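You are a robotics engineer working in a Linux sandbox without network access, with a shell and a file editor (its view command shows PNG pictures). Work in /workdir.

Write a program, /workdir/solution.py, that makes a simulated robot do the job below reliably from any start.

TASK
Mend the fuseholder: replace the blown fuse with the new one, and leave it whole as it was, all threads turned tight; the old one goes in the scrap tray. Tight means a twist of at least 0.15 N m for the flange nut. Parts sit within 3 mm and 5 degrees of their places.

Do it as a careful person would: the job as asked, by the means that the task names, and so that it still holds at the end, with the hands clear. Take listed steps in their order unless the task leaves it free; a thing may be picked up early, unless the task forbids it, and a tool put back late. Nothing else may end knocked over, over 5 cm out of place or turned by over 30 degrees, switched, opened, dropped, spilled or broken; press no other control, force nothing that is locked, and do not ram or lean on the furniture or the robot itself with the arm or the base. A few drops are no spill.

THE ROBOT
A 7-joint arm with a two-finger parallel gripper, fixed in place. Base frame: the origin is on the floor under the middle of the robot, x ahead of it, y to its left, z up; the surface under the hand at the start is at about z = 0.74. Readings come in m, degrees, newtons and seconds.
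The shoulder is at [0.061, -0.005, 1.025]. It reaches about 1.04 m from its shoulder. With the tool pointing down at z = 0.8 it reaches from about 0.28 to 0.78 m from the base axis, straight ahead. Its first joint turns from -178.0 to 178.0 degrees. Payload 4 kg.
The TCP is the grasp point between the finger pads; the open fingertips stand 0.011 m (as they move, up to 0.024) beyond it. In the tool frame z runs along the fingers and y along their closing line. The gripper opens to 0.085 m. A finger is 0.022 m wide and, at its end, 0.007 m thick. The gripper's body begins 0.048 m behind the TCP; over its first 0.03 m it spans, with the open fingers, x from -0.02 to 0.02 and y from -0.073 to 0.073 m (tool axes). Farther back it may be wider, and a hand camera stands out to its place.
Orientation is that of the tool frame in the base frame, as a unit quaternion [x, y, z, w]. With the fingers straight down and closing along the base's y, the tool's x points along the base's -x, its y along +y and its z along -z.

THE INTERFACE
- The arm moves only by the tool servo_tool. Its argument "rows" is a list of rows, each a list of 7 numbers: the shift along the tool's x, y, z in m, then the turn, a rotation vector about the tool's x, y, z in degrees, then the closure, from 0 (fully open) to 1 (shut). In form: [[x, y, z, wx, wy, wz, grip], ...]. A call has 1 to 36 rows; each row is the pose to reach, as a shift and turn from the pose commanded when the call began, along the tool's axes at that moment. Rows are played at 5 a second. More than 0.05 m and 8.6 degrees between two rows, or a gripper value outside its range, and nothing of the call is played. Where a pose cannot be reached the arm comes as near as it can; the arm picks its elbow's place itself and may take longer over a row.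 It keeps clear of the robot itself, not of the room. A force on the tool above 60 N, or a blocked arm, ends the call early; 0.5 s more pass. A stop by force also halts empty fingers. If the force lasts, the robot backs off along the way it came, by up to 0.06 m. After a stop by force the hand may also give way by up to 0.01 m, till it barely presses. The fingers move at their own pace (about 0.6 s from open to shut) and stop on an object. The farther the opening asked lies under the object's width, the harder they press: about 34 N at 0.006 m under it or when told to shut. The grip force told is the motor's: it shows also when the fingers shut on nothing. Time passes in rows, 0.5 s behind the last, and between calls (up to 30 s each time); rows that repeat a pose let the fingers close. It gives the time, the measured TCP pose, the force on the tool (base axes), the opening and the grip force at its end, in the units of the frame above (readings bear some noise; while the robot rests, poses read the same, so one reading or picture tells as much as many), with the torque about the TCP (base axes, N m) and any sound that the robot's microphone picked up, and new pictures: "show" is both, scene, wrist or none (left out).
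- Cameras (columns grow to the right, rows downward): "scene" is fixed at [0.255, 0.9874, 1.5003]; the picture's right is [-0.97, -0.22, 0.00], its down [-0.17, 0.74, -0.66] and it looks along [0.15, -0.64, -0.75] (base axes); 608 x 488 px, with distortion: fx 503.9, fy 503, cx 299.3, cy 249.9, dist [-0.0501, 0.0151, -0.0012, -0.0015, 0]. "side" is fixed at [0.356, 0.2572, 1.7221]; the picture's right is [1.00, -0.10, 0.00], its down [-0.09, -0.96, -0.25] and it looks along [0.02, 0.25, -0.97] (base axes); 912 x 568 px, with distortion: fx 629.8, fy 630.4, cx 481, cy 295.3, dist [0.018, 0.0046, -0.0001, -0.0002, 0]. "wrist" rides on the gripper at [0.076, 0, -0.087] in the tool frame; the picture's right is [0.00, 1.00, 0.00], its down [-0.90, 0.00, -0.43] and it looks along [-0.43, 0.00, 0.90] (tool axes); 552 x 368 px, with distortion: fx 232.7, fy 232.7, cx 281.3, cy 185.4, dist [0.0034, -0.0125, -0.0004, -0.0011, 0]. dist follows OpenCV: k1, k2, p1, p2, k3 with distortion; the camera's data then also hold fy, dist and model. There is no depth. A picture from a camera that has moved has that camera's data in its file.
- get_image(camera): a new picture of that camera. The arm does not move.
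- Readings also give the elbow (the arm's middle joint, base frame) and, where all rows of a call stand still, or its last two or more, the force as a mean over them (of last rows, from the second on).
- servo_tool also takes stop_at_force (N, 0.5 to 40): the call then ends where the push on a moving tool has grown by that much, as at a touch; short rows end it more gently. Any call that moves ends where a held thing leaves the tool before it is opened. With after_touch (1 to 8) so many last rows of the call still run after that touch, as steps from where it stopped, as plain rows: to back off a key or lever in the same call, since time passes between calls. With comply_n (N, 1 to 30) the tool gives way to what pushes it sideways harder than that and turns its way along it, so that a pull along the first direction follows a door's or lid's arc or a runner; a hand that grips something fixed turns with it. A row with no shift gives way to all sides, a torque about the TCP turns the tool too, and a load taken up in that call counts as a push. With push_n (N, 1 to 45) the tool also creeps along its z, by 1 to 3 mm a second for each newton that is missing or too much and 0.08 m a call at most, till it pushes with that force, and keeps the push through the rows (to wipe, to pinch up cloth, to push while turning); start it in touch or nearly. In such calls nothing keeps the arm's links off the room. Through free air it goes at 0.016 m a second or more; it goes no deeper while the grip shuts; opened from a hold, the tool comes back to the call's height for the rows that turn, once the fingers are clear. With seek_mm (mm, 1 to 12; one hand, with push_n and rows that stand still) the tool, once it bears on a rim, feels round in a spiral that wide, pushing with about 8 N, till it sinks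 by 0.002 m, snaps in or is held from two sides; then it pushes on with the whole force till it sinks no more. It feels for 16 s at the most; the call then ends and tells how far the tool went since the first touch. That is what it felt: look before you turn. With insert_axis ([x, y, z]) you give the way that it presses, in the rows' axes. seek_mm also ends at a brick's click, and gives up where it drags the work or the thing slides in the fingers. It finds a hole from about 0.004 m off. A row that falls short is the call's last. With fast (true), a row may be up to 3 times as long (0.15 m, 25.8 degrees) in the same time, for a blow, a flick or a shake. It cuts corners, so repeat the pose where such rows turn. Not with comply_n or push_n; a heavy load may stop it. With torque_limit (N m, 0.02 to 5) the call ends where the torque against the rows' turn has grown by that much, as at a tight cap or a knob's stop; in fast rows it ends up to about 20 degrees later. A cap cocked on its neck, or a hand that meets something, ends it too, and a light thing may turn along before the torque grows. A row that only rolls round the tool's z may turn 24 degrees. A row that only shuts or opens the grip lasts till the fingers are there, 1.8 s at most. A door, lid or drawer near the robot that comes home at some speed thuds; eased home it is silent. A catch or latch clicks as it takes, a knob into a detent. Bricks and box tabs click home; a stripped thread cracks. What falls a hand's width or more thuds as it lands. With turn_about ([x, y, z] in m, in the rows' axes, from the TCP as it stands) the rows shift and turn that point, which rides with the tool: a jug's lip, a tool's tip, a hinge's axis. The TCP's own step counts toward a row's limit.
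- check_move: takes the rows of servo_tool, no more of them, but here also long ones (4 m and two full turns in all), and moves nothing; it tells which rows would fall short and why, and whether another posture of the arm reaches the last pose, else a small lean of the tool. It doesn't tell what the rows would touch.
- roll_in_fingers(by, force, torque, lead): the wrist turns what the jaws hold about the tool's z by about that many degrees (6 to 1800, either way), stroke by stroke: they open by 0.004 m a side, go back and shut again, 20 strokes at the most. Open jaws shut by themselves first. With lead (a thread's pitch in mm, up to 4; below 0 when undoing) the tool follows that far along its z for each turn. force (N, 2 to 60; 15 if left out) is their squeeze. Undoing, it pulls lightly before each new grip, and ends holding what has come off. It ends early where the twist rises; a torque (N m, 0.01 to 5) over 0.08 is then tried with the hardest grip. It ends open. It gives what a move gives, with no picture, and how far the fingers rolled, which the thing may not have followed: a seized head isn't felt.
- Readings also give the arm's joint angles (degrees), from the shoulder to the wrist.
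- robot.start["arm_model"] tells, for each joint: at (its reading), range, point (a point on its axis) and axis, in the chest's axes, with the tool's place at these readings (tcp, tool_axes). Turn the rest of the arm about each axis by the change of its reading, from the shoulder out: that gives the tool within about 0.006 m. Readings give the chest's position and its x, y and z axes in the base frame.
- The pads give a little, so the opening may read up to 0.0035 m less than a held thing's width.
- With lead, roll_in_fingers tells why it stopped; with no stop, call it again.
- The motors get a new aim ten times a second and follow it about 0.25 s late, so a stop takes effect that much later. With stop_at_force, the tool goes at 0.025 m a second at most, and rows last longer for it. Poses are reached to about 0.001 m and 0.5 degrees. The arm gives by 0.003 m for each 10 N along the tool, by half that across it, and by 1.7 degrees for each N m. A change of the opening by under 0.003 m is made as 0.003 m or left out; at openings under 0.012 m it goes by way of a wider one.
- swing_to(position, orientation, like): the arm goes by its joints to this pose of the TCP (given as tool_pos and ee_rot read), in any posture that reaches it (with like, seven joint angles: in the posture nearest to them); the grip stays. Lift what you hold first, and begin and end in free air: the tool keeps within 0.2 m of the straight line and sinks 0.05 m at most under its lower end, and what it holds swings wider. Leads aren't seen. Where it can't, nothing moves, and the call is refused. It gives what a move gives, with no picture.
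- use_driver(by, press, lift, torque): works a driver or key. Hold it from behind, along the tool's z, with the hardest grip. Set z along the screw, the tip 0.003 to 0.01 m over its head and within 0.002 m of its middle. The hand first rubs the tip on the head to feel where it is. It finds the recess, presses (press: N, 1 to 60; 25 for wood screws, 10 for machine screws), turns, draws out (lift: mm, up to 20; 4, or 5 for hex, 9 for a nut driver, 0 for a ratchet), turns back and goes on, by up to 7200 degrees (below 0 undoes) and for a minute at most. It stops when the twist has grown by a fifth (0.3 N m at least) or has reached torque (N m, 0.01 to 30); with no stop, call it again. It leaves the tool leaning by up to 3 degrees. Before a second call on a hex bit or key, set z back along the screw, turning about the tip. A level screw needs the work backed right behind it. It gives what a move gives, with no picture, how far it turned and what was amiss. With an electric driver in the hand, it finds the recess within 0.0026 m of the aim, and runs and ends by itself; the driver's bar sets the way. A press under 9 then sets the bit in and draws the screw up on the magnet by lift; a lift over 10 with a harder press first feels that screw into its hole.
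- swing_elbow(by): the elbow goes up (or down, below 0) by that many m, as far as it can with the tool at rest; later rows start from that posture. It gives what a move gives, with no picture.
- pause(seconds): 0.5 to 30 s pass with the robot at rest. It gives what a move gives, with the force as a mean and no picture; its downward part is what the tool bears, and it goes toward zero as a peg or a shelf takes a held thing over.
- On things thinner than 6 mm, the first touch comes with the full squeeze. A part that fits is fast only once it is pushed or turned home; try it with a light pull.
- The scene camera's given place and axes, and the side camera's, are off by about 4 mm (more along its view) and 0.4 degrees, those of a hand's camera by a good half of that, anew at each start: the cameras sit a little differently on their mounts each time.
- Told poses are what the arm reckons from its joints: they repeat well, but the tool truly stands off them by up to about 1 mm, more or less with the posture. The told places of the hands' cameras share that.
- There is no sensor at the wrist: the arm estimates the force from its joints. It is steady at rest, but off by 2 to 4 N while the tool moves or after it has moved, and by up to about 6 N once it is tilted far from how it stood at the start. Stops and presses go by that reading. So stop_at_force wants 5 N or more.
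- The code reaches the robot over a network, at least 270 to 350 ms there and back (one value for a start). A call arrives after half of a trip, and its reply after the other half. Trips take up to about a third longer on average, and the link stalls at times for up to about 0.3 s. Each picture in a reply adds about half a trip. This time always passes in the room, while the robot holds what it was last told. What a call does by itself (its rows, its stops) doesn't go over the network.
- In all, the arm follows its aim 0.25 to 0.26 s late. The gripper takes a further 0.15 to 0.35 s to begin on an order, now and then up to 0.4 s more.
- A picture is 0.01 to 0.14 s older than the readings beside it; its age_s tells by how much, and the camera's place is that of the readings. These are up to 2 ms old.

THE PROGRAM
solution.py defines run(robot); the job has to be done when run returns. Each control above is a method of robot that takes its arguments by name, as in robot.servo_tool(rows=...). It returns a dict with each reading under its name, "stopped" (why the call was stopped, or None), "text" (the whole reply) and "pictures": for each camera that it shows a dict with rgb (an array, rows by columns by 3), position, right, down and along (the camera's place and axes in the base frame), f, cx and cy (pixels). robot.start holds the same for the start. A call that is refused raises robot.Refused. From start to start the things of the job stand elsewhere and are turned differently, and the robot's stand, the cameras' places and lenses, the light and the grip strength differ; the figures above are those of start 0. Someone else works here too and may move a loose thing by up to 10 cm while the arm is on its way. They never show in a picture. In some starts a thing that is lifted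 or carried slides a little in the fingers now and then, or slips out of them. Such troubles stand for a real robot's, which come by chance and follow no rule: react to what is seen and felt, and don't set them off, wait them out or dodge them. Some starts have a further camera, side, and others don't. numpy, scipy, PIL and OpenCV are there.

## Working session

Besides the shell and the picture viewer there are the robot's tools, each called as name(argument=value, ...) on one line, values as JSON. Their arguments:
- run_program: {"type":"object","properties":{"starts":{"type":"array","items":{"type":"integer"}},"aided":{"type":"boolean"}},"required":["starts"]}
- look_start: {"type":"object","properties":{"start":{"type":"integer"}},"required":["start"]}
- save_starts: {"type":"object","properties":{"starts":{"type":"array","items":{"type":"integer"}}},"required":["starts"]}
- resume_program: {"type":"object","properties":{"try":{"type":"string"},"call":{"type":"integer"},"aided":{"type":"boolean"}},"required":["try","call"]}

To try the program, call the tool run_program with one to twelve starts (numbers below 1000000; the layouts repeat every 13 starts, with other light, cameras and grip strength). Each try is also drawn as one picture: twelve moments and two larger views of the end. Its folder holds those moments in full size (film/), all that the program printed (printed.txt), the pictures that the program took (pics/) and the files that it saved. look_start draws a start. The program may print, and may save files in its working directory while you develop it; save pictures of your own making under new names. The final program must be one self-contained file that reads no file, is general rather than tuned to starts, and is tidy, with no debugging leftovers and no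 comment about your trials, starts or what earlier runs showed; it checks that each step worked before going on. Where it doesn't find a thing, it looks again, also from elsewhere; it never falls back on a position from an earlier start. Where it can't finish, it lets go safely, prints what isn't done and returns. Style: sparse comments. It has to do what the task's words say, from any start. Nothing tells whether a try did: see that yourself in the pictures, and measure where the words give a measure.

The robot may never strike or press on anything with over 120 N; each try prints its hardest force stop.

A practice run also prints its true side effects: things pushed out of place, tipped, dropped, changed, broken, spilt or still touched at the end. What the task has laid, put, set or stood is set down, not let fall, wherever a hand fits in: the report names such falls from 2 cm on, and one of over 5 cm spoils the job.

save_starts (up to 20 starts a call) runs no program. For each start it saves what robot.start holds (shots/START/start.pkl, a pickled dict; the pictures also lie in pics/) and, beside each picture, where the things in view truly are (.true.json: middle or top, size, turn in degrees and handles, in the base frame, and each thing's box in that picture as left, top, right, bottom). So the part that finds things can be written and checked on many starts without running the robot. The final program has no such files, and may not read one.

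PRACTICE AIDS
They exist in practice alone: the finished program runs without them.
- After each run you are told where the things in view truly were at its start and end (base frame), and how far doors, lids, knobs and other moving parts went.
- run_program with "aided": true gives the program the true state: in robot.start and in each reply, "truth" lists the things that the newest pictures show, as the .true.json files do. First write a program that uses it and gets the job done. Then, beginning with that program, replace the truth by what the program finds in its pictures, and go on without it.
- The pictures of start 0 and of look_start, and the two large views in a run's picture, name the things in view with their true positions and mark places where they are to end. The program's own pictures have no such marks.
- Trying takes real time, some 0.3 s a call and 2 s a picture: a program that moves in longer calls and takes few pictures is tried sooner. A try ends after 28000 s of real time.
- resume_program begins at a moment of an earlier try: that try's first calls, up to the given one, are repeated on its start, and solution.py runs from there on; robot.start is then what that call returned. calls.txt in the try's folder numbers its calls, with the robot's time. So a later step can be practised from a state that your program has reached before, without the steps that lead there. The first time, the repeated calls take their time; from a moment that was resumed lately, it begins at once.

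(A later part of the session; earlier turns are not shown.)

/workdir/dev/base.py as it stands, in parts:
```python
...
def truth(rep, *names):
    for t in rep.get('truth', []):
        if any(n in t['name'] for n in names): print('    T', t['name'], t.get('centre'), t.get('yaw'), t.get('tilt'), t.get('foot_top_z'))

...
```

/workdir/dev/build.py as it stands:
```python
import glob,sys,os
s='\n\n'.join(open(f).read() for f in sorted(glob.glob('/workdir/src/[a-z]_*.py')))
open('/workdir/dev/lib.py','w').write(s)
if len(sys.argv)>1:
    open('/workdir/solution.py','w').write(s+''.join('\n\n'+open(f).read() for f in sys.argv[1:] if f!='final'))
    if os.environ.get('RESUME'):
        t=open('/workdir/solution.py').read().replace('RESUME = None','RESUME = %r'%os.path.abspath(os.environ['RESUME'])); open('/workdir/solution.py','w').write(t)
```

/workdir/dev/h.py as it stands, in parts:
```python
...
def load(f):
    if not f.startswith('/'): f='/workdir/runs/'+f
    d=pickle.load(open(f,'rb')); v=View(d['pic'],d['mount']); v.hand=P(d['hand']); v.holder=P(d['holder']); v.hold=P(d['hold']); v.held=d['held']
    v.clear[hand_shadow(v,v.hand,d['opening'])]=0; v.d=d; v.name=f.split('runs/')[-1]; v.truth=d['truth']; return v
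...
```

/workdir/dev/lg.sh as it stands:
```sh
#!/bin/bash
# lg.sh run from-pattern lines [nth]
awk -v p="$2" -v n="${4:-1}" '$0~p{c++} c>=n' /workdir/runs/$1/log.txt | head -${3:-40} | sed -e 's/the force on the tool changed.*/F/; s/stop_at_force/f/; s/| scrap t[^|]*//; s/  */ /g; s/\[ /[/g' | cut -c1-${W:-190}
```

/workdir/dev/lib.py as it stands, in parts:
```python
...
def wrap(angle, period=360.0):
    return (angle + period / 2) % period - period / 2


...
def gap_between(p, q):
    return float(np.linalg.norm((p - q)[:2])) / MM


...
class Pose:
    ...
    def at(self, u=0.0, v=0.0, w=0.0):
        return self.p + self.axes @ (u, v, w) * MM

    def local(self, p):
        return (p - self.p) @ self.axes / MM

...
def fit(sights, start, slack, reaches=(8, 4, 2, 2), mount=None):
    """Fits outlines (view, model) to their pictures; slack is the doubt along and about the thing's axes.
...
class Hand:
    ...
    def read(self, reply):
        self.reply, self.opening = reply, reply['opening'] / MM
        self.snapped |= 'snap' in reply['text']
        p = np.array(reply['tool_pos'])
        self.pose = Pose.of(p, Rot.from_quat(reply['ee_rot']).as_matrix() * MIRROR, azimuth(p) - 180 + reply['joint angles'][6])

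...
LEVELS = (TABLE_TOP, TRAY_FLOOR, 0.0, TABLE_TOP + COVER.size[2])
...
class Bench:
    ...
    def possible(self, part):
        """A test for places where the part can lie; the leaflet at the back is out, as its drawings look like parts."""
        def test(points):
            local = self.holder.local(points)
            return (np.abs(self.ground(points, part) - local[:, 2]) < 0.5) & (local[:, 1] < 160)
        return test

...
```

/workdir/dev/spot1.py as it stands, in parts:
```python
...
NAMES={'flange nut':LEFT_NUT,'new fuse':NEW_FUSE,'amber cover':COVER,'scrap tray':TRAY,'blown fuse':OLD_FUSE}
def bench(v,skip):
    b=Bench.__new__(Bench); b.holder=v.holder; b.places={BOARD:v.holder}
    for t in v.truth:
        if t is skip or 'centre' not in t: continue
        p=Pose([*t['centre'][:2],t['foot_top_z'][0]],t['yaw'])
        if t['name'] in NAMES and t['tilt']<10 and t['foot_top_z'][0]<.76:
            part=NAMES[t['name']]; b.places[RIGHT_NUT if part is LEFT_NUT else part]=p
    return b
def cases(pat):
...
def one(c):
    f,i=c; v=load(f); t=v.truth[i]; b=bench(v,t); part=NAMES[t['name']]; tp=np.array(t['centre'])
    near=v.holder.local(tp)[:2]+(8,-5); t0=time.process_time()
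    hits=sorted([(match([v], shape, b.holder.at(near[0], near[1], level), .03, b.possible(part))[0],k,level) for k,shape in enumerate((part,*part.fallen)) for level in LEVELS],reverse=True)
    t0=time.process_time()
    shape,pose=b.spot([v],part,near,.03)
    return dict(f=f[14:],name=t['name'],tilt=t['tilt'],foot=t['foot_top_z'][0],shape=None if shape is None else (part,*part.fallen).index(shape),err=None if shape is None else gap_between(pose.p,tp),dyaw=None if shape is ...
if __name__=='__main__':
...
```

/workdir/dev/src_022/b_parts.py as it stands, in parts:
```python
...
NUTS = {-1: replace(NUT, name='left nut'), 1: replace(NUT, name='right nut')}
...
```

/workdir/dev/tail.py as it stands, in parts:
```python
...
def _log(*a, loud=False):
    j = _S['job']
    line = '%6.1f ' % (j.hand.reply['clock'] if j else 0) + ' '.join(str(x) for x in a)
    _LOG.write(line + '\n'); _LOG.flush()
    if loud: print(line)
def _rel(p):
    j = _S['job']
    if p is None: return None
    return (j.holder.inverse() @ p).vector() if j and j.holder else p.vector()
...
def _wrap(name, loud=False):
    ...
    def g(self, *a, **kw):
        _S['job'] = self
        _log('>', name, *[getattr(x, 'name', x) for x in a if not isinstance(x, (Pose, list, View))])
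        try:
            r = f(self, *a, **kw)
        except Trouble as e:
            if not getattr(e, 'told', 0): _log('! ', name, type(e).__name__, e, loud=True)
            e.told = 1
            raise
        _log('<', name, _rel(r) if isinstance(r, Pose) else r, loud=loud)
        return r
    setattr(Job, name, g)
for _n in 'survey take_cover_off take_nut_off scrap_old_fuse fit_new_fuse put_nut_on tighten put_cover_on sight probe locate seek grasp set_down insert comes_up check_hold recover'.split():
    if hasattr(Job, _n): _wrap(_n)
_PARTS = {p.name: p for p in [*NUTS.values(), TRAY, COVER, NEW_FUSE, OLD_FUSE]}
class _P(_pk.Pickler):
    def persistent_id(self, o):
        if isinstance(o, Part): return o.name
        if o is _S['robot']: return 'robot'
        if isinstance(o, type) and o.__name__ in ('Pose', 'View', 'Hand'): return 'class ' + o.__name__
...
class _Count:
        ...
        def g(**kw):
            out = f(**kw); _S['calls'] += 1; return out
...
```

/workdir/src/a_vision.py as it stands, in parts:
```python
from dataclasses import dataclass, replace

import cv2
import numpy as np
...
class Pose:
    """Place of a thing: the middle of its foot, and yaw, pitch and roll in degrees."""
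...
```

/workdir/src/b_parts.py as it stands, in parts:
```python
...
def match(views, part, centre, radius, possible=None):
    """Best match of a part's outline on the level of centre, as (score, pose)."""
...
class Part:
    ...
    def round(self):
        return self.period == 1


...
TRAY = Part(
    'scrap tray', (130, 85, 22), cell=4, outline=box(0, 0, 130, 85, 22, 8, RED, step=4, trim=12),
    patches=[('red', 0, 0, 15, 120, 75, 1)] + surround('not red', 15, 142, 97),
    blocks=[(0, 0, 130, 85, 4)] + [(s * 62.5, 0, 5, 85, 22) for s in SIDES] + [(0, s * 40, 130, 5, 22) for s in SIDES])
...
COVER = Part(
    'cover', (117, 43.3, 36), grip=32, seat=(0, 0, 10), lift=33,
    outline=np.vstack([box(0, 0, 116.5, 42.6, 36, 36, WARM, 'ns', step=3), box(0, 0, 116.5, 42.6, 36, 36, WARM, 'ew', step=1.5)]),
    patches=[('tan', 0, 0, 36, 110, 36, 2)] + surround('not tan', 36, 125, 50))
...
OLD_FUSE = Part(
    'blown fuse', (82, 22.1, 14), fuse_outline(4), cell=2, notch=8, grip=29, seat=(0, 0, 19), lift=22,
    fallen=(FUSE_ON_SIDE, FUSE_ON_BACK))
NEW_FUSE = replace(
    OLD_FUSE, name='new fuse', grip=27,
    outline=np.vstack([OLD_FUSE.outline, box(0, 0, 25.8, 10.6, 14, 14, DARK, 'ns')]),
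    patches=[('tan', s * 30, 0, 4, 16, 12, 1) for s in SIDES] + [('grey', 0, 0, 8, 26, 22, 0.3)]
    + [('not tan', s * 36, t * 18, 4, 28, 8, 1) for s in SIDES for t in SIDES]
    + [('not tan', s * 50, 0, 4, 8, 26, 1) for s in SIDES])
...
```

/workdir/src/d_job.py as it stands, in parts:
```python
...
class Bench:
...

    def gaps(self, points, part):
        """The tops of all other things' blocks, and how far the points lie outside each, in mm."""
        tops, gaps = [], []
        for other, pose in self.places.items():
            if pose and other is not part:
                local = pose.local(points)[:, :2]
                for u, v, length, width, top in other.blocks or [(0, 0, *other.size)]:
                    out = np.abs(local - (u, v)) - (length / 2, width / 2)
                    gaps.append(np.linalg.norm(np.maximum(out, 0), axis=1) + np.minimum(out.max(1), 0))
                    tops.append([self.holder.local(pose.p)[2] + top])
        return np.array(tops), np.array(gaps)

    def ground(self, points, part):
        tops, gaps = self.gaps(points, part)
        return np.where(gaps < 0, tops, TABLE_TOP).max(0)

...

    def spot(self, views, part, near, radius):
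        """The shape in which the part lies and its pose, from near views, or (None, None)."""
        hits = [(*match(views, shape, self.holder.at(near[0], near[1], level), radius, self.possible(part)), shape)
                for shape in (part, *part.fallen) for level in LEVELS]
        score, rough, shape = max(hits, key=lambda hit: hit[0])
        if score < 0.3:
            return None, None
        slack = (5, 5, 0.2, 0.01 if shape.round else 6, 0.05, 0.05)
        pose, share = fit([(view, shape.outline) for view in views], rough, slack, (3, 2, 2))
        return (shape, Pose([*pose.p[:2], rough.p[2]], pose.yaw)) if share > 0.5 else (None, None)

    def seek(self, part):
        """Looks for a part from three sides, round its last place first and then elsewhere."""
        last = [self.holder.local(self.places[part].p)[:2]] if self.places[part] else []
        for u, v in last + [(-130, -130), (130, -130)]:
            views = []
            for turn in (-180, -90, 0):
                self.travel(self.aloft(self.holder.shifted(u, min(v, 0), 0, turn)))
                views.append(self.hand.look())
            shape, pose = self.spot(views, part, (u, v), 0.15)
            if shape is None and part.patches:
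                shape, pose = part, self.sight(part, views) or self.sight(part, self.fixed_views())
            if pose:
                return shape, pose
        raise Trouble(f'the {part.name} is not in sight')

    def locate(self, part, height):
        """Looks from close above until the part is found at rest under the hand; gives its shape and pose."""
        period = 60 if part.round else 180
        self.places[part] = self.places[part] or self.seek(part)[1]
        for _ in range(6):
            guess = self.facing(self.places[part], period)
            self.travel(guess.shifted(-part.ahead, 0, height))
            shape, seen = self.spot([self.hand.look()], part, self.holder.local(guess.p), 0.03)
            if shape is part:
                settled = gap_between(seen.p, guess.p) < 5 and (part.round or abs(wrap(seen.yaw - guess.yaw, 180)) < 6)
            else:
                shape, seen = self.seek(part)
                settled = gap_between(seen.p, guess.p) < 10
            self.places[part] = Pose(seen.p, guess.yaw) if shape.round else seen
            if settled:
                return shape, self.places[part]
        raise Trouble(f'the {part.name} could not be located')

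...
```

View /tmp/m.png

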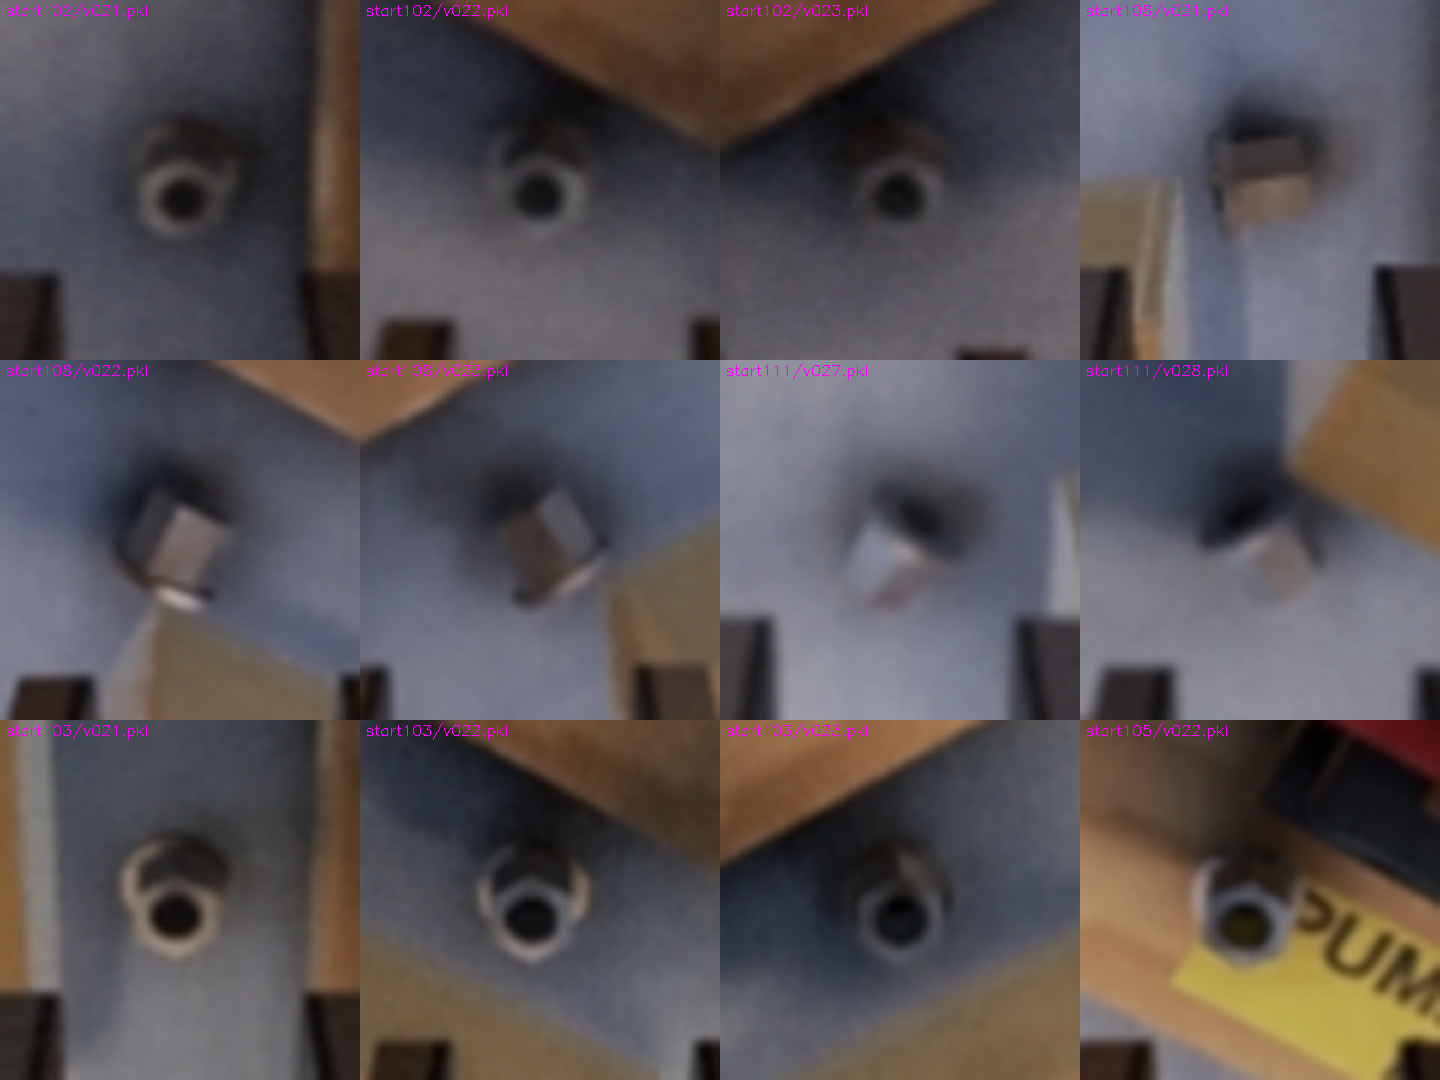

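```bash
cd /workdir/dev && cat > spot2.py <<'E'
from spot1 import *
from collections import defaultdict
def one2(c):
    fs,i=c; vs=[load(f) for f in fs]; v=vs[0]; t=v.truth[i]; b=bench(v,t); part=NAMES[t['name']]; tp=np.array(t['centre'])
    near=v.holder.local(tp)[:2]+(8,-5); out=[]
    for k,shape in enumerate((part,*part.fallen)):
        s,p=max((match(vs, shape, b.holder.at(near[0], near[1], level), RAD, b.possible(part)) for level in LEVELS),key=lambda h:h[0])
        slack = (5, 5, 0.2, 0.01 if shape.round else 6, 0.05, 0.05)
        pose, share = fit([(view, shape.outline) for view in vs], p, slack, (3, 2, 2))
        out.append('%.2f/%.2f e%4.1f y%4.0f'%(s,share,gap_between(pose.p,tp),wrap(pose.yaw-t['yaw'],180)))
    return fs[0][14:],len(fs),t['name'][:5],t['tilt'],out
RAD=float(sys.argv[2])
if __name__=='__main__':
    G=defaultdict(list)
    for f,i in cases(sys.argv[1]):
        t=pickle.load(open(f,'rb'))['truth'][i]
        if t['name'] in ('flange nut','new fuse'): G[f[:-9],t['name'],tuple(np.round(t['centre'],3))].append((f,i))
    for r in Pool(2).map(one2,[([f for f,i in g],g[0][1]) for g in G.values() if len(g)>1]): print(*r)
E
time OMP_NUM_THREADS=1 python spot2.py '02[34]_*' 0.1
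```

```text
023_start101/v009.pkl 2 flang 0 ['0.66/0.73 e 0.6 y  15', '0.42/0.45 e 1.9 y -58', '0.50/0.58 e 0.6 y  15']
023_start102/v009.pkl 2 flang 0 ['0.73/0.81 e 0.8 y  60', '0.43/0.47 e 1.3 y -87', '0.56/0.56 e 0.7 y  60']
023_start102/v015.pkl 2 flang 0 ['0.61/0.74 e 0.3 y  60', '0.35/0.40 e66.8 y  65', '0.52/0.65 e 0.3 y  60']
023_start102/v021.pkl 3 flang 0 ['0.60/0.76 e 0.3 y  62', '0.45/0.39 e 8.5 y -13', '0.52/0.58 e 0.3 y  62']
023_start103/v009.pkl 2 flang 0 ['0.72/0.80 e 0.7 y  15', '0.48/0.62 e 3.9 y  32', '0.59/0.61 e 0.9 y  15']
023_start103/v015.pkl 2 flang 0 ['0.73/0.71 e 1.0 y  15', '0.49/0.58 e 1.0 y  14', '0.53/0.59 e 1.2 y  15']
023_start103/v021.pkl 2 flang 0 ['0.67/0.78 e 0.8 y  15', '0.40/0.37 e62.5 y -45', '0.55/0.64 e 0.8 y  15']
023_start105/v009.pkl 3 flang 0 ['0.67/0.74 e 1.3 y  15', '0.39/0.38 e 1.1 y -33', '0.49/0.59 e 1.2 y  15']
023_start105/v015.pkl 2 flang 0 ['0.73/0.81 e 1.2 y  15', '0.48/0.62 e 1.6 y  14', '0.52/0.64 e 1.1 y  15']
023_start105/v021.pkl 2 flang 0 ['0.71/0.73 e 1.5 y  22', '0.50/0.65 e 1.3 y  -0', '0.56/0.59 e 1.5 y  22']
023_start108/v009.pkl 2 flang 0 ['0.76/0.81 e 0.6 y  15', '0.50/0.64 e 0.8 y  37', '0.61/0.62 e 0.6 y  15']
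023_start108/v015.pkl 2 flang 0 ['0.75/0.79 e 1.0 y  15', '0.47/0.71 e 2.8 y  29', '0.60/0.61 e 0.9 y  15']
023_start108/v021.pkl 3 flang 103 ['0.31/0.35 e 4.4 y -47', '0.46/0.50 e 0.4 y -87', '0.27/0.53 e63.3 y -47']
023_start110/v009.pkl 2 flang 0 ['0.69/0.80 e 1.1 y  60', '0.47/0.64 e 6.6 y -11', '0.55/0.61 e 1.1 y  60']
023_start111/v009.pkl 2 flang 0 ['0.66/0.78 e 0.9 y  15', '0.43/0.71 e 2.9 y  22', '0.59/0.58 e 0.9 y  15']
023_start111/v015.pkl 2 flang 0 ['0.67/0.76 e 0.9 y  15', '0.44/0.69 e 2.9 y  41', '0.56/0.59 e 0.9 y  15']
023_start111/v021.pkl 2 flang 0 ['0.64/0.75 e 1.5 y  13', '0.38/0.56 e 2.6 y  26', '0.54/0.60 e 1.5 y  13']
023_start111/v027.pkl 2 flang 95 ['0.51/0.53 e 5.3 y  -1', '0.52/0.37 e 7.6 y  12', '0.49/0.50 e 5.2 y  -1']
023_start112/v009.pkl 2 flang 0 ['0.78/0.80 e 0.3 y  60', '0.51/0.68 e 2.9 y   5', '0.62/0.62 e 0.3 y  60']
024_start103/v011.pkl 2 new f 90 ['0.26/0.27 e10.1 y   9', '0.78/0.70 e 0.4 y   0', '0.25/0.22 e81.7 y  13']
024_start104/v011.pkl 2 new f 90 ['0.27/0.25 e 5.5 y   0', '0.74/0.61 e 0.7 y   0', '0.28/0.22 e 6.3 y   6']
024_start106/v011.pkl 2 new f 0 ['0.83/0.87 e 0.5 y   0', '0.68/0.39 e98.7 y  34', '0.55/0.51 e 1.0 y   1']
024_start107/v008.pkl 2 new f 0 ['0.80/0.88 e 1.2 y   0', '0.62/0.35 e 6.5 y   1', '0.63/0.70 e 0.9 y   0']
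024_start107/v012.pkl 2 new f 34 ['0.27/0.37 e 8.5 y   0', '0.57/0.31 e83.3 y  -4', '0.29/0.29 e25.1 y  -2']
024_start108/v011.pkl 2 new f 0 ['0.87/0.89 e 0.4 y   1', '0.60/0.33 e82.8 y -79', '0.61/0.53 e 0.7 y   1']
024_start109/v011.pkl 2 new f 90 ['0.21/0.17 e46.8 y -26', '0.66/0.68 e 1.6 y   0', '0.22/0.28 e11.8 y  62']
024_start110/v011.pkl 2 new f 0 ['0.77/0.76 e 0.8 y   0', '0.53/0.47 e92.8 y -12', '0.44/0.49 e 1.3 y   1']
024_start111/v012.pkl 2 new f 0 ['0.82/0.86 e 1.6 y   0', '0.59/0.27 e93.3 y -46', '0.64/0.52 e 0.5 y   0']
real	1m19.654s
user	2m17.740s
sys	0m2.645s
```

```bash
cd /workdir && python - <<'E'
import re
s=open('src/d_job.py').read()
a=s.index("    def spot(self"); b=s.index("    def seek(self")
s=s[:a]+'''    def spot(self, views, part, near, radius, least):
        """The shape in which the part lies and its pose, from near views, or (None, None)."""
        best = None, None
        for shape, level in product((part, *part.fallen), LEVELS):
            score, rough = match(views, shape, self.holder.at(near[0], near[1], level), radius, self.possible(part))
            if score > least:
                slack = (5, 5, 0.2, 0.01 if shape.round else 6, 0.05, 0.05)
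                pose, share = fit([(view, shape.outline) for view in views], rough, slack, (3, 2, 2))
                if score * share > least:
                    least, best = score * share, (shape, Pose([*pose.p[:2], rough.p[2]], pose.yaw))
        return best

'''+s[b:]
s=s.replace("self.spot(views, part, (u, v), 0.15)","self.spot(views, part, (u, v), 0.15, 0.2)").replace("self.holder.local(guess.p), 0.03)","self.holder.local(guess.p), 0.03, 0.3)")
open('src/d_job.py','w').write(s)
s=open('src/a_vision.py').read()
s=s.replace("from dataclasses import dataclass, replace\n","from dataclasses import dataclass, replace\nfrom itertools import product\n")
open('src/a_vision.py','w').write(s)

t=open('dev/tail.py').read()
t=t.replace("'survey take_cover_off take_nut_off scrap_old_fuse fit_new_fuse put_nut_on tighten put_cover_on sight probe locate seek grasp set_down insert comes_up check_hold recover'","'survey take_cover_off take_nut_off scrap_old_fuse fit_new_fuse start_nut tighten put_cover_on sight probe locate seek spot grasp set_down insert comes_up check_hold recover drag turn_over wedges hemmed_in fetch'")
t=t.replace("fit_new_fuse put_nut_on tighten","fit_new_fuse start_nut tighten")
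t=t.replace("_PARTS = {p.name: p for p in [*NUTS.values(), TRAY, COVER, NEW_FUSE, OLD_FUSE]}","_PARTS = {k: p for k, p in globals().items() if isinstance(p, Part)}\n_KEY = {p: k for k, p in _PARTS.items()}")
t=t.replace("if isinstance(o, Part): return o.name","if isinstance(o, Part): return _KEY[o]")
t=t.replace("_log('>', name, *[getattr(x, 'name', x) for x in a if not isinstance(x, (Pose, list, View))])","_log('>', name, *[_KEY.get(x, x) if isinstance(x, Part) else x for x in a if not isinstance(x, (Pose, list, View))], loud=name in ('seek', 'drag', 'turn_over'))")
t=t.replace("_log('<', name, _rel(r) if isinstance(r, Pose) else r, loud=loud)","_log('<', name, *[_rel(x) if isinstance(x, Pose) else _KEY[x] if isinstance(x, Part) else x for x in (r if isinstance(r, tuple) else [r])], loud=loud or name == 'seek')")
open('dev/tail.py','w').write(t)

s=open('dev/spot1.py').read()
a=s.index("    hits=sorted"); b=s.index("    return dict(")
s=s[:a]+'''    hits=[]
    for k,shape in enumerate((part,*part.fallen)):
        for level in LEVELS:
            sc,rough=match([v], shape, b.holder.at(near[0], near[1], level), .03, b.possible(part))
            if sc>.25:
                pose,share=fit([(v,shape.outline)],rough,(5, 5, 0.2, 0.01 if shape.round else 6, 0.05, 0.05),(3,2,2)); hits.append((sc*share,k,level,pose))
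    hits.sort(key=lambda h:-h[0]); hits+=[(0,0,0,None)]*2
    shape,pose=((part,*part.fallen)[hits[0][1]],hits[0][3]) if hits[0][0]>.2 else (None,None); hits=[h[:3] for h in hits]
'''+s[b:]
open('dev/spot1.py','w').write(s)
E
python dev/build.py dev/tail.py && cd dev && time OMP_NUM_THREADS=1 python spot1.py '02[1-4]_*' | sed 's/np.float64//g'
```

```text
flange nut 78 ok 77 err [0.77 1.42 2.02] yaw [15. 60. 62.] score [0.41 0.49 0.57] margin [0.06 0.11 0.2 ] cpu 0.50
    023_start102/v023.pkl tilt 0 foot 0.74 shape 1 err 9.9 61 [((0.42), 1, -15.0), ((0.42), 0, -15.0), ((0.29), 2, -15.0)]
    023_start108/v021.pkl tilt 103 foot 0.738 shape 1 err 8.5 0 [((0.28), 1, -15.0), ((0.22), 0, -15.0), ((0.19), 2, -15.0)]
    023_start108/v022.pkl tilt 103 foot 0.738 shape 1 err 4.1 -78 [((0.23), 1, -15.0), ((0.15), 2, -15.0), ((0.14), 0, -15.0)]
    023_start108/v023.pkl tilt 103 foot 0.738 shape 1 err 0.1 -86 [((0.33), 1, -15.0), ((0.21), 2, -15.0), ((0.17), 0, -15.0)]
    023_start111/v027.pkl tilt 95 foot 0.737 shape 2 err 5.4 -1 [((0.43), 2, -15.0), ((0.32), 0, -15.0), ((0.18), 1, -15.0)]
    023_start111/v028.pkl tilt 95 foot 0.737 shape 2 err 5.7 -1 [((0.31), 2, -15.0), ((0.23), 1, -15.0), ((0.22), 0, -15.0)]
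new fuse 41 ok 41 err [0.86 1.78 2.22] yaw [0.31 0.53 0.69] score [0.58 0.67 0.69] margin [0.16 0.24 0.28] cpu 1.38
    024_start103/v011.pkl tilt 90 foot 0.74 shape 1 err 0.5 0 [((0.47), 1, -15.0), ((0.14), 1, 0.0), ((0.08), 0, -15.0)]
    024_start103/v012.pkl tilt 90 foot 0.74 shape 1 err 0.1 0 [((0.79), 1, -15.0), ((0.23), 1, 0.0), ((0.13), 2, -15.0)]
    024_start104/v011.pkl tilt 90 foot 0.74 shape 1 err 1.0 0 [((0.49), 1, -15.0), ((0.13), 1, 0.0), ((0.1), 2, -15.0)]
    024_start104/v012.pkl tilt 90 foot 0.74 shape 1 err 0.7 0 [((0.42), 1, -15.0), ((0.16), 2, -15.0), ((0.11), 2, 0.0)]
    024_start107/v012.pkl tilt 34 foot 0.737 shape 1 err 7.7 1 [((0.31), 1, -15.0), ((0.23), 2, -15.0), ((0.23), 0, -15.0)]
    024_start107/v013.pkl tilt 34 foot 0.737 shape 1 err 4.7 -14 [((0.26), 1, -15.0), ((0.19), 0, -15.0), ((0.19), 2, -15.0)]
    024_start109/v011.pkl tilt 90 foot 0.755 shape 1 err 1.7 1 [((0.44), 1, 0.0), ((0.29), 1, -15.0), ((0.1), 2, 0.0)]
    024_start109/v012.pkl tilt 90 foot 0.755 shape 1 err 1.4 0 [((0.49), 1, 0.0), ((0.15), 1, -15.0), ((0.13), 2, 0.0)]
amber cover 40 ok 40 err [0.86 1.27 1.49] yaw [0.16 0.41 0.82] score [0.53 0.67 0.84] margin [0.53 0.67 0.84] cpu 0.17
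    024_start103/v016.pkl tilt 90 foot 0.74 shape 0 err 3.3 0 [((0.27), 0, -15.0), (0, 0, 0), (0, 0, 0)]
    024_start103/v017.pkl tilt 90 foot 0.74 shape 0 err 6.9 0 [((0.26), 0, -15.0), (0, 0, 0), (0, 0, 0)]
    024_start108/v016.pkl tilt 180 foot 0.74 shape 0 err 1.0 0 [((0.58), 0, -15.0), (0, 0, 0), (0, 0, 0)]
    024_start108/v017.pkl tilt 180 foot 0.74 shape 0 err 0.8 0 [((0.51), 0, -15.0), (0, 0, 0), (0, 0, 0)]
scrap tray 63 ok 63 err [0.84 1.51 2.93] yaw [0.33 0.59 0.91] score [0.37 0.51 0.56] margin [0.37 0.51 0.56] cpu 0.15
real	1m11.734s
user	2m13.826s
sys	0m0.357s
```

```bash
cd /workdir && sed -i 's/self.holder.local(guess.p), 0.03, 0.3)/self.holder.local(guess.p), 0.03, 0.35)/' src/d_job.py && python dev/build.py dev/tail.py && python -m pyflakes solution.py 2>/dev/null | head
```

```text
(no output)
```

run_program(starts=[101,113], aided=true)

```text
start 101: the program ran to its end; ended at 950 s after 324 calls; force stops 0; side effects: none; picture: runs/026_start101/film.png
truly, at the start (base frame, m): new fuse middle [0.286, 0.652, 0.747], turned -158.0 degrees; flange nut middle [0.484, 0.555, 0.784], turned -45.0 degrees; flange nut middle [0.527, 0.512, 0.784], turned -45.0 degrees; amber cover middle [0.506, 0.534, 0.783], turned -45.0 degrees; blown fuse middle [0.506, 0.534, 0.781], turned -45.0 degrees; scrap tray top [0.664, 0.33, 0.744], turned -33.0 degrees
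truly, at the end (base frame, m): new fuse middle [0.506, 0.534, 0.781], turned 135.0 degrees; flange nut middle [0.484, 0.555, 0.784], turned 0.0 degrees; flange nut middle [0.527, 0.512, 0.784], turned 0.0 degrees; amber cover middle [0.506, 0.534, 0.783], turned -45.0 degrees; blown fuse middle [0.658, 0.325, 0.751], turned -33.0 degrees; scrap tray top [0.664, 0.33, 0.744], turned -33.0 degrees; nut driver middle [0.732, 0.442, 0.807], turned -45.0 degrees; scrap tray middle [0.664, 0.33, 0.751], turned -33.0 degrees; leaflet middle [0.706, 0.754, 0.873], turned -62.0 degrees
 451.2 > seek TRAY
 470.2 < seek TRAY [255.1 -27.3 -15.  195.2   0.    0. ]
The fuseholder is mended.
 949.9 END holder [505.9 534.2 755.1 -45.2   0.    0. ] mount [ 0.6  1.1 -2.   0.1 -0.  -0. ] cpu 9

start 113: the program ran to its end; ended at 915 s after 319 calls; force stops 0; side effects: none; picture: runs/026_start113/film.png
truly, at the start (base frame, m): new fuse middle [0.231, 0.511, 0.747], turned 32.0 degrees; flange nut middle [0.378, 0.52, 0.784], turned -45.0 degrees; flange nut middle [0.421, 0.477, 0.784], turned -45.0 degrees; amber cover middle [0.4, 0.498, 0.783], turned -45.0 degrees; blown fuse middle [0.4, 0.498, 0.781], turned -45.0 degrees; scrap tray top [0.538, 0.3, 0.744], turned -22.0 degrees; scrap tray middle [0.538, 0.3, 0.751], turned -22.0 degrees; nut driver middle [0.626, 0.406, 0.807], turned -45.0 degrees
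truly, at the end (base frame, m): new fuse middle [0.399, 0.498, 0.781], turned -45.0 degrees; flange nut middle [0.378, 0.52, 0.784], turned 0.0 degrees; flange nut middle [0.421, 0.477, 0.784], turned 0.0 degrees; amber cover middle [0.4, 0.498, 0.783], turned -45.0 degrees; blown fuse middle [0.535, 0.293, 0.751], turned -7.0 degrees; scrap tray top [0.538, 0.3, 0.744], turned -22.0 degrees; nut driver middle [0.626, 0.406, 0.807], turned -45.0 degrees; scrap tray middle [0.538, 0.3, 0.751], turned -22.0 degrees; leaflet middle [0.689, 0.635, 0.873], turned -33.0 degrees
The fuseholder is mended.
 915.2 END holder [399.9 498.6 754.8 -45.4   0.    0. ] mount [-2.2  3.   2.6 -0.1  0.1 -0.4] cpu 8
```

```bash
cd /workdir && dev/lg.sh 026_start101 "> scrap_old" 50; echo; dev/lg.sh 026_start101 "> wedges" 70 | grep -v "^.*#.* 1 \[\] at" | cut -c1-150 | tail -42
```

```text
 420.0 > scrap_old_fuse
 420.0 > locate TRAY 130
 422.6 #123 9 [] at [256.8 -31.6 115. 9. 0. -0.4] err [0.4 -1.7 -0. ] F [-0.5 1.1 -0.2] Mz 0.08 op 23.2 gf 0.1 el 1.19 
 423.6 #124 1 ['show'] at [256.5 -31.6 115.4 9. -0.1 -0.3] err [0.2 -1.5 0.4] F [-0.4 1.1 -0.3] Mz 0.08 op 23.2 gf 0.1 el 1.19 
 423.6 LOOK 7 new fus [-238.6 -73. -15.1] y67 t0 | flange [-139.4 -140.5 -15.1] y29 t0 | flange [139.9 -138.9 -15.1] y30 t0 | amber c [1.2 -119.6 -15.1] y0 t0 | blown f [0.2 -0.1 18.9] y0 t0
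 423.6 > spot TRAY [255.3 -30.7 -15. ] 0.03 0.35
 423.6 fit 1 from [253.9 -32.1 -15. 192.2 0. 0. ] to [256.4 -31.6 -15.1 192.2 -0. -0. ] share 1.00
 423.6 < spot TRAY [256.4 -31.6 -15. 192.2 0. 0. ]
 423.6 < locate TRAY [256.4 -31.6 -15. 192.2 0. 0. ]
 423.6 > fetch OLD_FUSE
 425.3 #125 1 [] at [256.5 -31.6 115.3 9. -0.1 -0.3] err [0. 0. -0.1] F [-0.5 1. -0.2] Mz 0.08 op 38.4 gf 0.1 el 1.19 
 425.3 > grasp OLD_FUSE
 428.8 #126 13 [] at [-0.8 0.5 93.8 0.2 0.2 0.2] err [-0.2 0.9 0.8] F [-0.3 0.2 -2.5] Mz 0.0 op 38.4 gf 0.1 el 1.18 
 431.6 #127 10 ['f'] at [-0.6 0.5 49. 0.2 0.3 0.2] err [-0. 0.7 1. ] F [1.1 0.3 -0.6] Mz 0.26 op 38.4 gf 0.0 el 1.16 
 433.0 #128 1 [] at [-0.6 0.4 49.5 0.2 0.2 0.2] err [-0.1 0.7 1.5] F [0.9 -0.1 0.1] Mz 0.22 op 22.0 gf 30.9 el 1.16 
 433.0 < grasp None
 435.1 #129 6 [] at [-0.5 0.4 71.2 0.2 0.3 0.2] err [-0. 0.6 1.2] F [-0.4 0.8 -0.8] Mz -0.13 op 22.0 gf 30.2 el 1.17 
 435.1 < fetch None
 435.1 > locate TRAY 90
 438.6 #130 13 [] at [255.7 -31.7 74.9 11.9 0.3 0.3] err [-0.5 0.4 -0.1] F [-0.9 0.7 -1.4] Mz 0.09 op 22.0 gf 30.7 el 1.18 
 439.6 #131 1 ['show'] at [255.5 -31.5 75.3 11.9 0.3 0.3] err [-0.5 0.7 0.3] F [-0.9 0.7 -1.4] Mz 0.08 op 22.0 gf 31.5 el 1.18 
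 439.6 LOOK 8 new fus [-238.6 -73. -15.1] y67 t0 | flange [-139.4 -140.5 -15.1] y29 t0 | flange [139.9 -138.9 -15.1] y30 t0 | amber c [1.2 -119.6 -15.1] y0 t0 | blown f [256.2 -31.8 44.9] y1
 439.6 HOLD blown fuse true-believed [0.1 -0.5 0.1] tilt 0
 439.6 > spot TRAY [256.4 -31.6 -15. ] 0.03 0.35
 439.6 fit 1 from [253.5 -31.6 -15. 192.2 0. 0. ] to [253.6 -32.1 -15.1 192.3 0. -0. ] share 0.70
 439.6 < spot TRAY [253.6 -32.1 -15. 192.3 0. 0. ]
 439.6 < locate TRAY [253.6 -32.1 -15. 192.3 0. 0. ]
 439.6 > set_down
 441.7 #132 4 [] at [255.1 -39.7 33.2 12.4 0.2 -0.1] err [0.5 -0.1 -0.3] F [-0.5 0. -1.8] Mz 0.16 op 22.0 gf 30.7 el 1.17 
 444.0 #133 8 ['f'] at [255.8 -39.5 21.6 12.3 0.2 -0.2] err [1.1 -0.4 10.1] F [-0.3 0.9 -0.7] Mz 0.05 op 22.0 gf 30.8 el 1.17 stopped in row 8: F; the commanded pose now lies on the row's li
 445.6 #134 4 ['f'] at [255.4 -39.7 21.4 12.3 -0.1 0. ] err [0.7 -0.3 9.9] F [-0.9 0.8 -0.4] Mz 0.1 op 22.0 gf 30.9 el 1.17 stopped in row 4: F; the commanded pose now lies on the row's line
 445.6 LETGO blown fuse [256.2 -39.5 -9.1 12.3 -0.3 0. ]
 447.0 #135 1 [] at [255.4 -39.7 21.4 12.3 0. 0. ] err [0. 0. 0.] F [-0.6 1. -0.9] Mz 0.09 op 34.8 gf 0.2 el 1.17 
 448.8 #136 5 [] at [255.3 -39.8 66.8 12.3 -0.1 0.1] err [-0.1 0. 0.4] F [0.4 -0.2 -1.6] Mz -0.19 op 34.8 gf 0.0 el 1.19 
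 448.8 < set_down None
 448.8 > locate TRAY 90
 450.2 #137 3 [] at [253.3 -32.1 74.3 12.3 -0. -0.1] err [-0.3 0.3 -0.7] F [0.1 1.4 -2.2] Mz 0.1 op 34.8 gf 0.1 el 1.18 
 451.2 #138 1 ['show'] at [253.9 -32. 74.8 12.3 -0.1 0. ] err [0.2 -0.1 -0.2] F [0.1 1.1 -1.7] Mz 0.1 op 34.8 gf 0.1 el 1.18 
 451.2 LOOK 9 new fus [-238.6 -73. -15.1] y67 t0 | flange [-139.4 -140.5 -15.1] y29 t0 | flange [139.9 -138.9 -15.1] y30 t0 | amber c [1.2 -119.6 -15.1] y0 t0 | blown f [255.6 -39.6 -11.1] y
 451.2 > spot TRAY [253.6 -32.1 -15. ] 0.03 0.35
 451.2 fit 1 from [255. -22.2 -15. 189.2 0. 0. ] to [255.2 -21.4 -15.1 191.6 -0. -0. ] share 0.68
 451.2 < spot None None
 451.2 > seek TRAY
 456.3 #139 20 [] at [253.2 -31.7 84.5 -118. -0.3 -0.4] err [-0.1 0.6 0.3] F [0. 0.7 -2.2] Mz -0.03 op 34.8 gf 0.1 el 1.20 
 459.2 #140 10 [] at [253.7 -32.4 84.8 -179.8 -0.3 -0.1] err [-0.2 -0.2 0.6] F [0.3 0.3 -0.9] Mz 0.15 op 34.8 gf 0.2 el 1.21 
 460.2 #141 1 ['show'] at [253.5 -32.4 84.3 -179.8 -0.3 -0.1] err [-0.4 -0.1 0.1] F [0.3 0.3 -1.1] Mz 0.15 op 34.8 gf 0.1 el 1.21 
 460.2 LOOK 10 new fus [-238.6 -73. -15.1] y67 t0 | flange [-139.4 -140.5 -15.1] y29 t0 | flange [139.9 -138.9 -15.1] y30 t0 | amber c [1.2 -119.6 -15.1] y0 t0 | blown f [255.6 -39.6 -11.1] 
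 464.2 #142 15 [] at [254.4 -32.1 83.5 -90. -0.1 -0. ] err [0.5 -0.5 -0.7] F [-0.9 2.4 -2.3] Mz 0.12 op 34.8 gf 0.1 el 1.20 
 465.2 #143 1 ['show'] at [254. -31.9 84. -90.1 -0.1 -0. ] err [0.4 -0.1 -0.2] F [-0.8 2.5 -2.3] Mz 0.13 op 34.8 gf 0.1 el 1.20 
 465.2 LOOK 11 new fus [-238.6 -73. -15.1] y67 t0 | flange [-139.4 -140.5 -15.1] y29 t0 | flange [139.9 -138.9 -15.1] y30 t0 | amber c [1.2 -119.6 -15.1] y0 t0 | blown f [255.6 -39.6 -11.1] 

 649.0 > wedges LEFT_NUT
 657.0 #195 4 [] at [-36.7 -2. 55.1 30.7 -0.1 0.1] err [-0.7 1.3 0.9] F [0. 1. -1.7] Mz 0.01 op 15.9 gf 0.0 el 1.18 
 657.0 < wedges False
 657.0 > wedges LEFT_NUT
 665.1 #201 4 [] at [-35.7 -1.8 54.4 30.2 -0.1 0.1] err [0.2 0.7 0.2] F [0.6 0.9 -1.8] Mz 0.01 op 15.9 gf 0.0 el 1.18 
 665.1 < wedges False
 665.1 > wedges LEFT_NUT
 672.8 #207 4 [] at [-36.6 -1.8 54.7 30.3 -0.2 0.1] err [-0.4 1.4 0.5] F [0.7 -0.3 -3.9] Mz 0.04 op 15.9 gf 0.0 el 1.18 
 672.8 < wedges False
 672.8 > wedges LEFT_NUT
 680.6 #213 4 [] at [-36.7 -2.8 54.1 30.5 -0.1 -0.1] err [-1.2 0.7 -0.1] F [-0.7 0.3 -2.3] Mz 0.13 op 15.9 gf 0.1 el 1.18 
 680.6 < wedges False
 680.6 > wedges LEFT_NUT
 688.5 #219 4 [] at [-36.6 -2.2 54.7 30.5 -0.2 0. ] err [-0.7 1.1 0.5] F [-0.2 1.3 -2.7] Mz 0.03 op 15.9 gf 0.0 el 1.18 
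 688.5 < wedges False
 688.5 > wedges LEFT_NUT
 693.0 < wedges True
 695.9 #225 3 [] at [-37.1 0.2 79.8 5.2 0. 0.1] err [-0.4 1.2 0.6] F [-1.1 0.8 -2.7] Mz 0.09 op 15.6 gf 0.0 el 1.19 
 695.9 > probe -31.0 34.0
 700.5 #228 10 ['f'] at [-32.4 -0. 57.9 0.3 0. 0. ] err [-1. 0.9 9.7] F [0. -1.3 0.1] Mz 0.13 op 0.0 gf 20.9 el 1.18 stopped in row 8: F; the commande
 702.1 #229 5 ['f'] at [-32.2 0.2 57.9 0.3 0. 0. ] err [-0.7 0.9 9.7] F [-0.9 -0.2 -0.2] Mz 0.09 op 0.0 gf 21.0 el 1.18 stopped in row 4: F; the comma
 703.3 #230 2 [] at [-32.2 0.5 69.8 0.3 0. 0.1] err [0.2 0.3 -0.1] F [-0.3 -0.2 -1.8] Mz 0.0 op 0.0 gf 24.8 el 1.18 
 703.3 < probe 0.7888
 703.3 < tighten None
 703.3 > start_nut RIGHT_NUT
 703.3 > insert RIGHT_NUT 2.5
 703.3 > fetch RIGHT_NUT
 704.8 > locate RIGHT_NUT 74.0
 708.0 #232 12 [] at [144.8 -140.7 59.3 0. 0. 0.1] err [-0.6 -0.3 0.3] F [-0.7 1.7 -3.3] Mz 0.16 op 22.0 gf 0.0 el 1.31 
 709.0 #233 1 ['show'] at [144.8 -140.8 59. -0.1 0. 0.1] err [-0.7 -0.4 0. ] F [-0.6 1.8 -3.3] Mz 0.18 op 22.0 gf 0.1 el 1.31 
 709.0 LOOK 17 new fus [0.2 -0.1 18.9] y0 t0 | flange [-30.2 -0.9 22.9] y45 t0 | flange [139.9 -138.9 -15.1] y30 t0 | amber c [1.2 -119.6 -15.1] y0 t0
 709.0 > spot RIGHT_NUT [140. -140. -15.] 0.03 0.35
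 709.0 fit 1 from [140. -138.3 -15. 45.2 0. 0. ] to [140.2 -138.7 -15. 45.2 0. -0. ] share 0.72
 709.0 fit 1 from [139.6 -138.7 -15. 45.2 0. 0. ] to [140.1 -138.7 -15. 45.2 -0. -0. ] share 0.69
 709.0 < spot RIGHT_NUT [140.2 -138.7 -15. 45.2 0. 0. ]
 709.0 < locate RIGHT_NUT [140.2 -138.7 -15. 0. 0. 0. ]
 709.0 > hemmed_in RIGHT_NUT RIGHT_NUT
```

View /workdir/runs/026_start101/film.png

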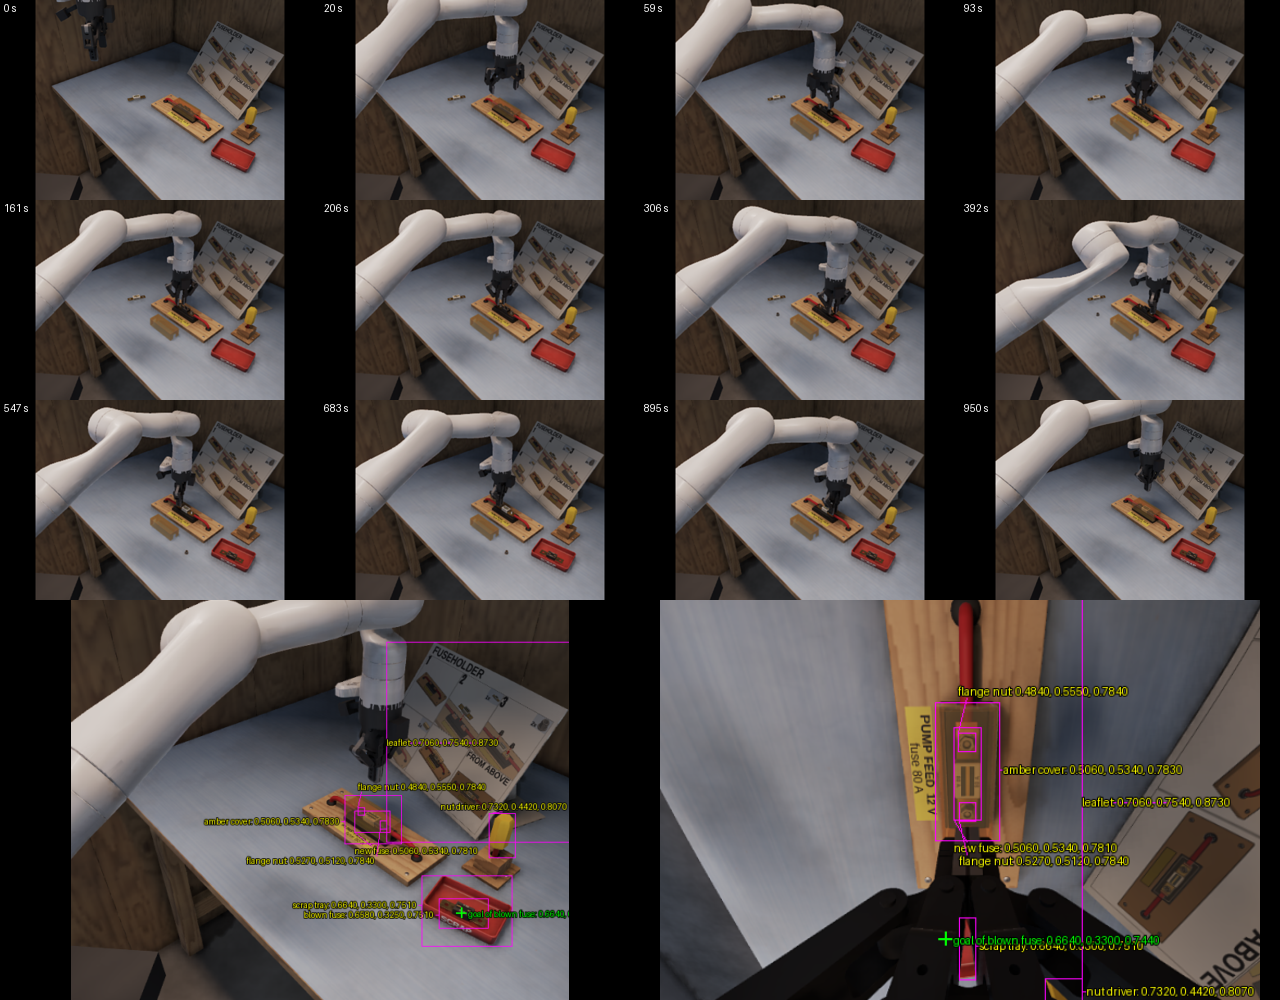

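```bash
cd /workdir && python - <<'E'
s=open('src/d_job.py').read()
s=s.replace('''    def gaps(self, points, part):
        """The tops of all other things' blocks, and how far the points lie outside each, in mm."""''','''    def gaps(self, points, part, shortest=0):
        """The tops of the other things' blocks, and how far the points lie outside each, in mm."""''')
s=s.replace("if pose and other is not part:","if pose and other is not part and other.size[0] >= shortest:")
s=s.replace('''    def ground(self, points, part):
        tops, gaps = self.gaps(points, part)''','''    def ground(self, points, part):
        tops, gaps = self.gaps(points, part, part.size[0])''')
open('src/d_job.py','w').write(s)
E
grep -n -B4 -A3 "Dropped" runs/022_start101/log.txt | cut -c1-330; grep -l Dropped runs/0*/log.txt
```

```text
490- 906.1   fit 1 from [  -0.5 -113.1   -0.1   -0.3    0.     0.1] to [  -0.2 -112.7   -0.4   -0.2   -0.3   -0.1] share 0.95
491- 906.1 < check_hold None
492- 906.1 > insert 32 4.5
493- 907.6    #317 7 [] at [  0.3 -57.1  79.2  -0.3  -0.2  -0.2] err [-40.5 -40.3   4.5] F [ 0.2  1.8 -1.3] Mz -0.09 op 32.4 gf 0.0 el 1.24 stopped in row 4: the held thing left the tool 
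494: 907.6 !  insert Dropped the cover slipped out
495- 907.6 > recover the cover slipped out
496- 909.2    #318 1 [] at [  0.4 -57.1  78.9  -0.2  -0.   -0.1] err [ 0.1 -0.1 -0.3] F [-1.   0.7 -3.1] Mz 0.02 op 38.8 gf 0.0 el 1.24  
497- 910.9    #319 4 [] at [  0.4 -57.1 109.1  -0.2  -0.   -0.1] err [ 0.1 -0.1 -0.1] F [-0.8  0.8 -1.2] Mz -0.18 op 38.8 gf 0.0 el 1.26  
runs/022_start101/log.txt
runs/022_start105/log.txt
runs/023_start101/log.txt
```

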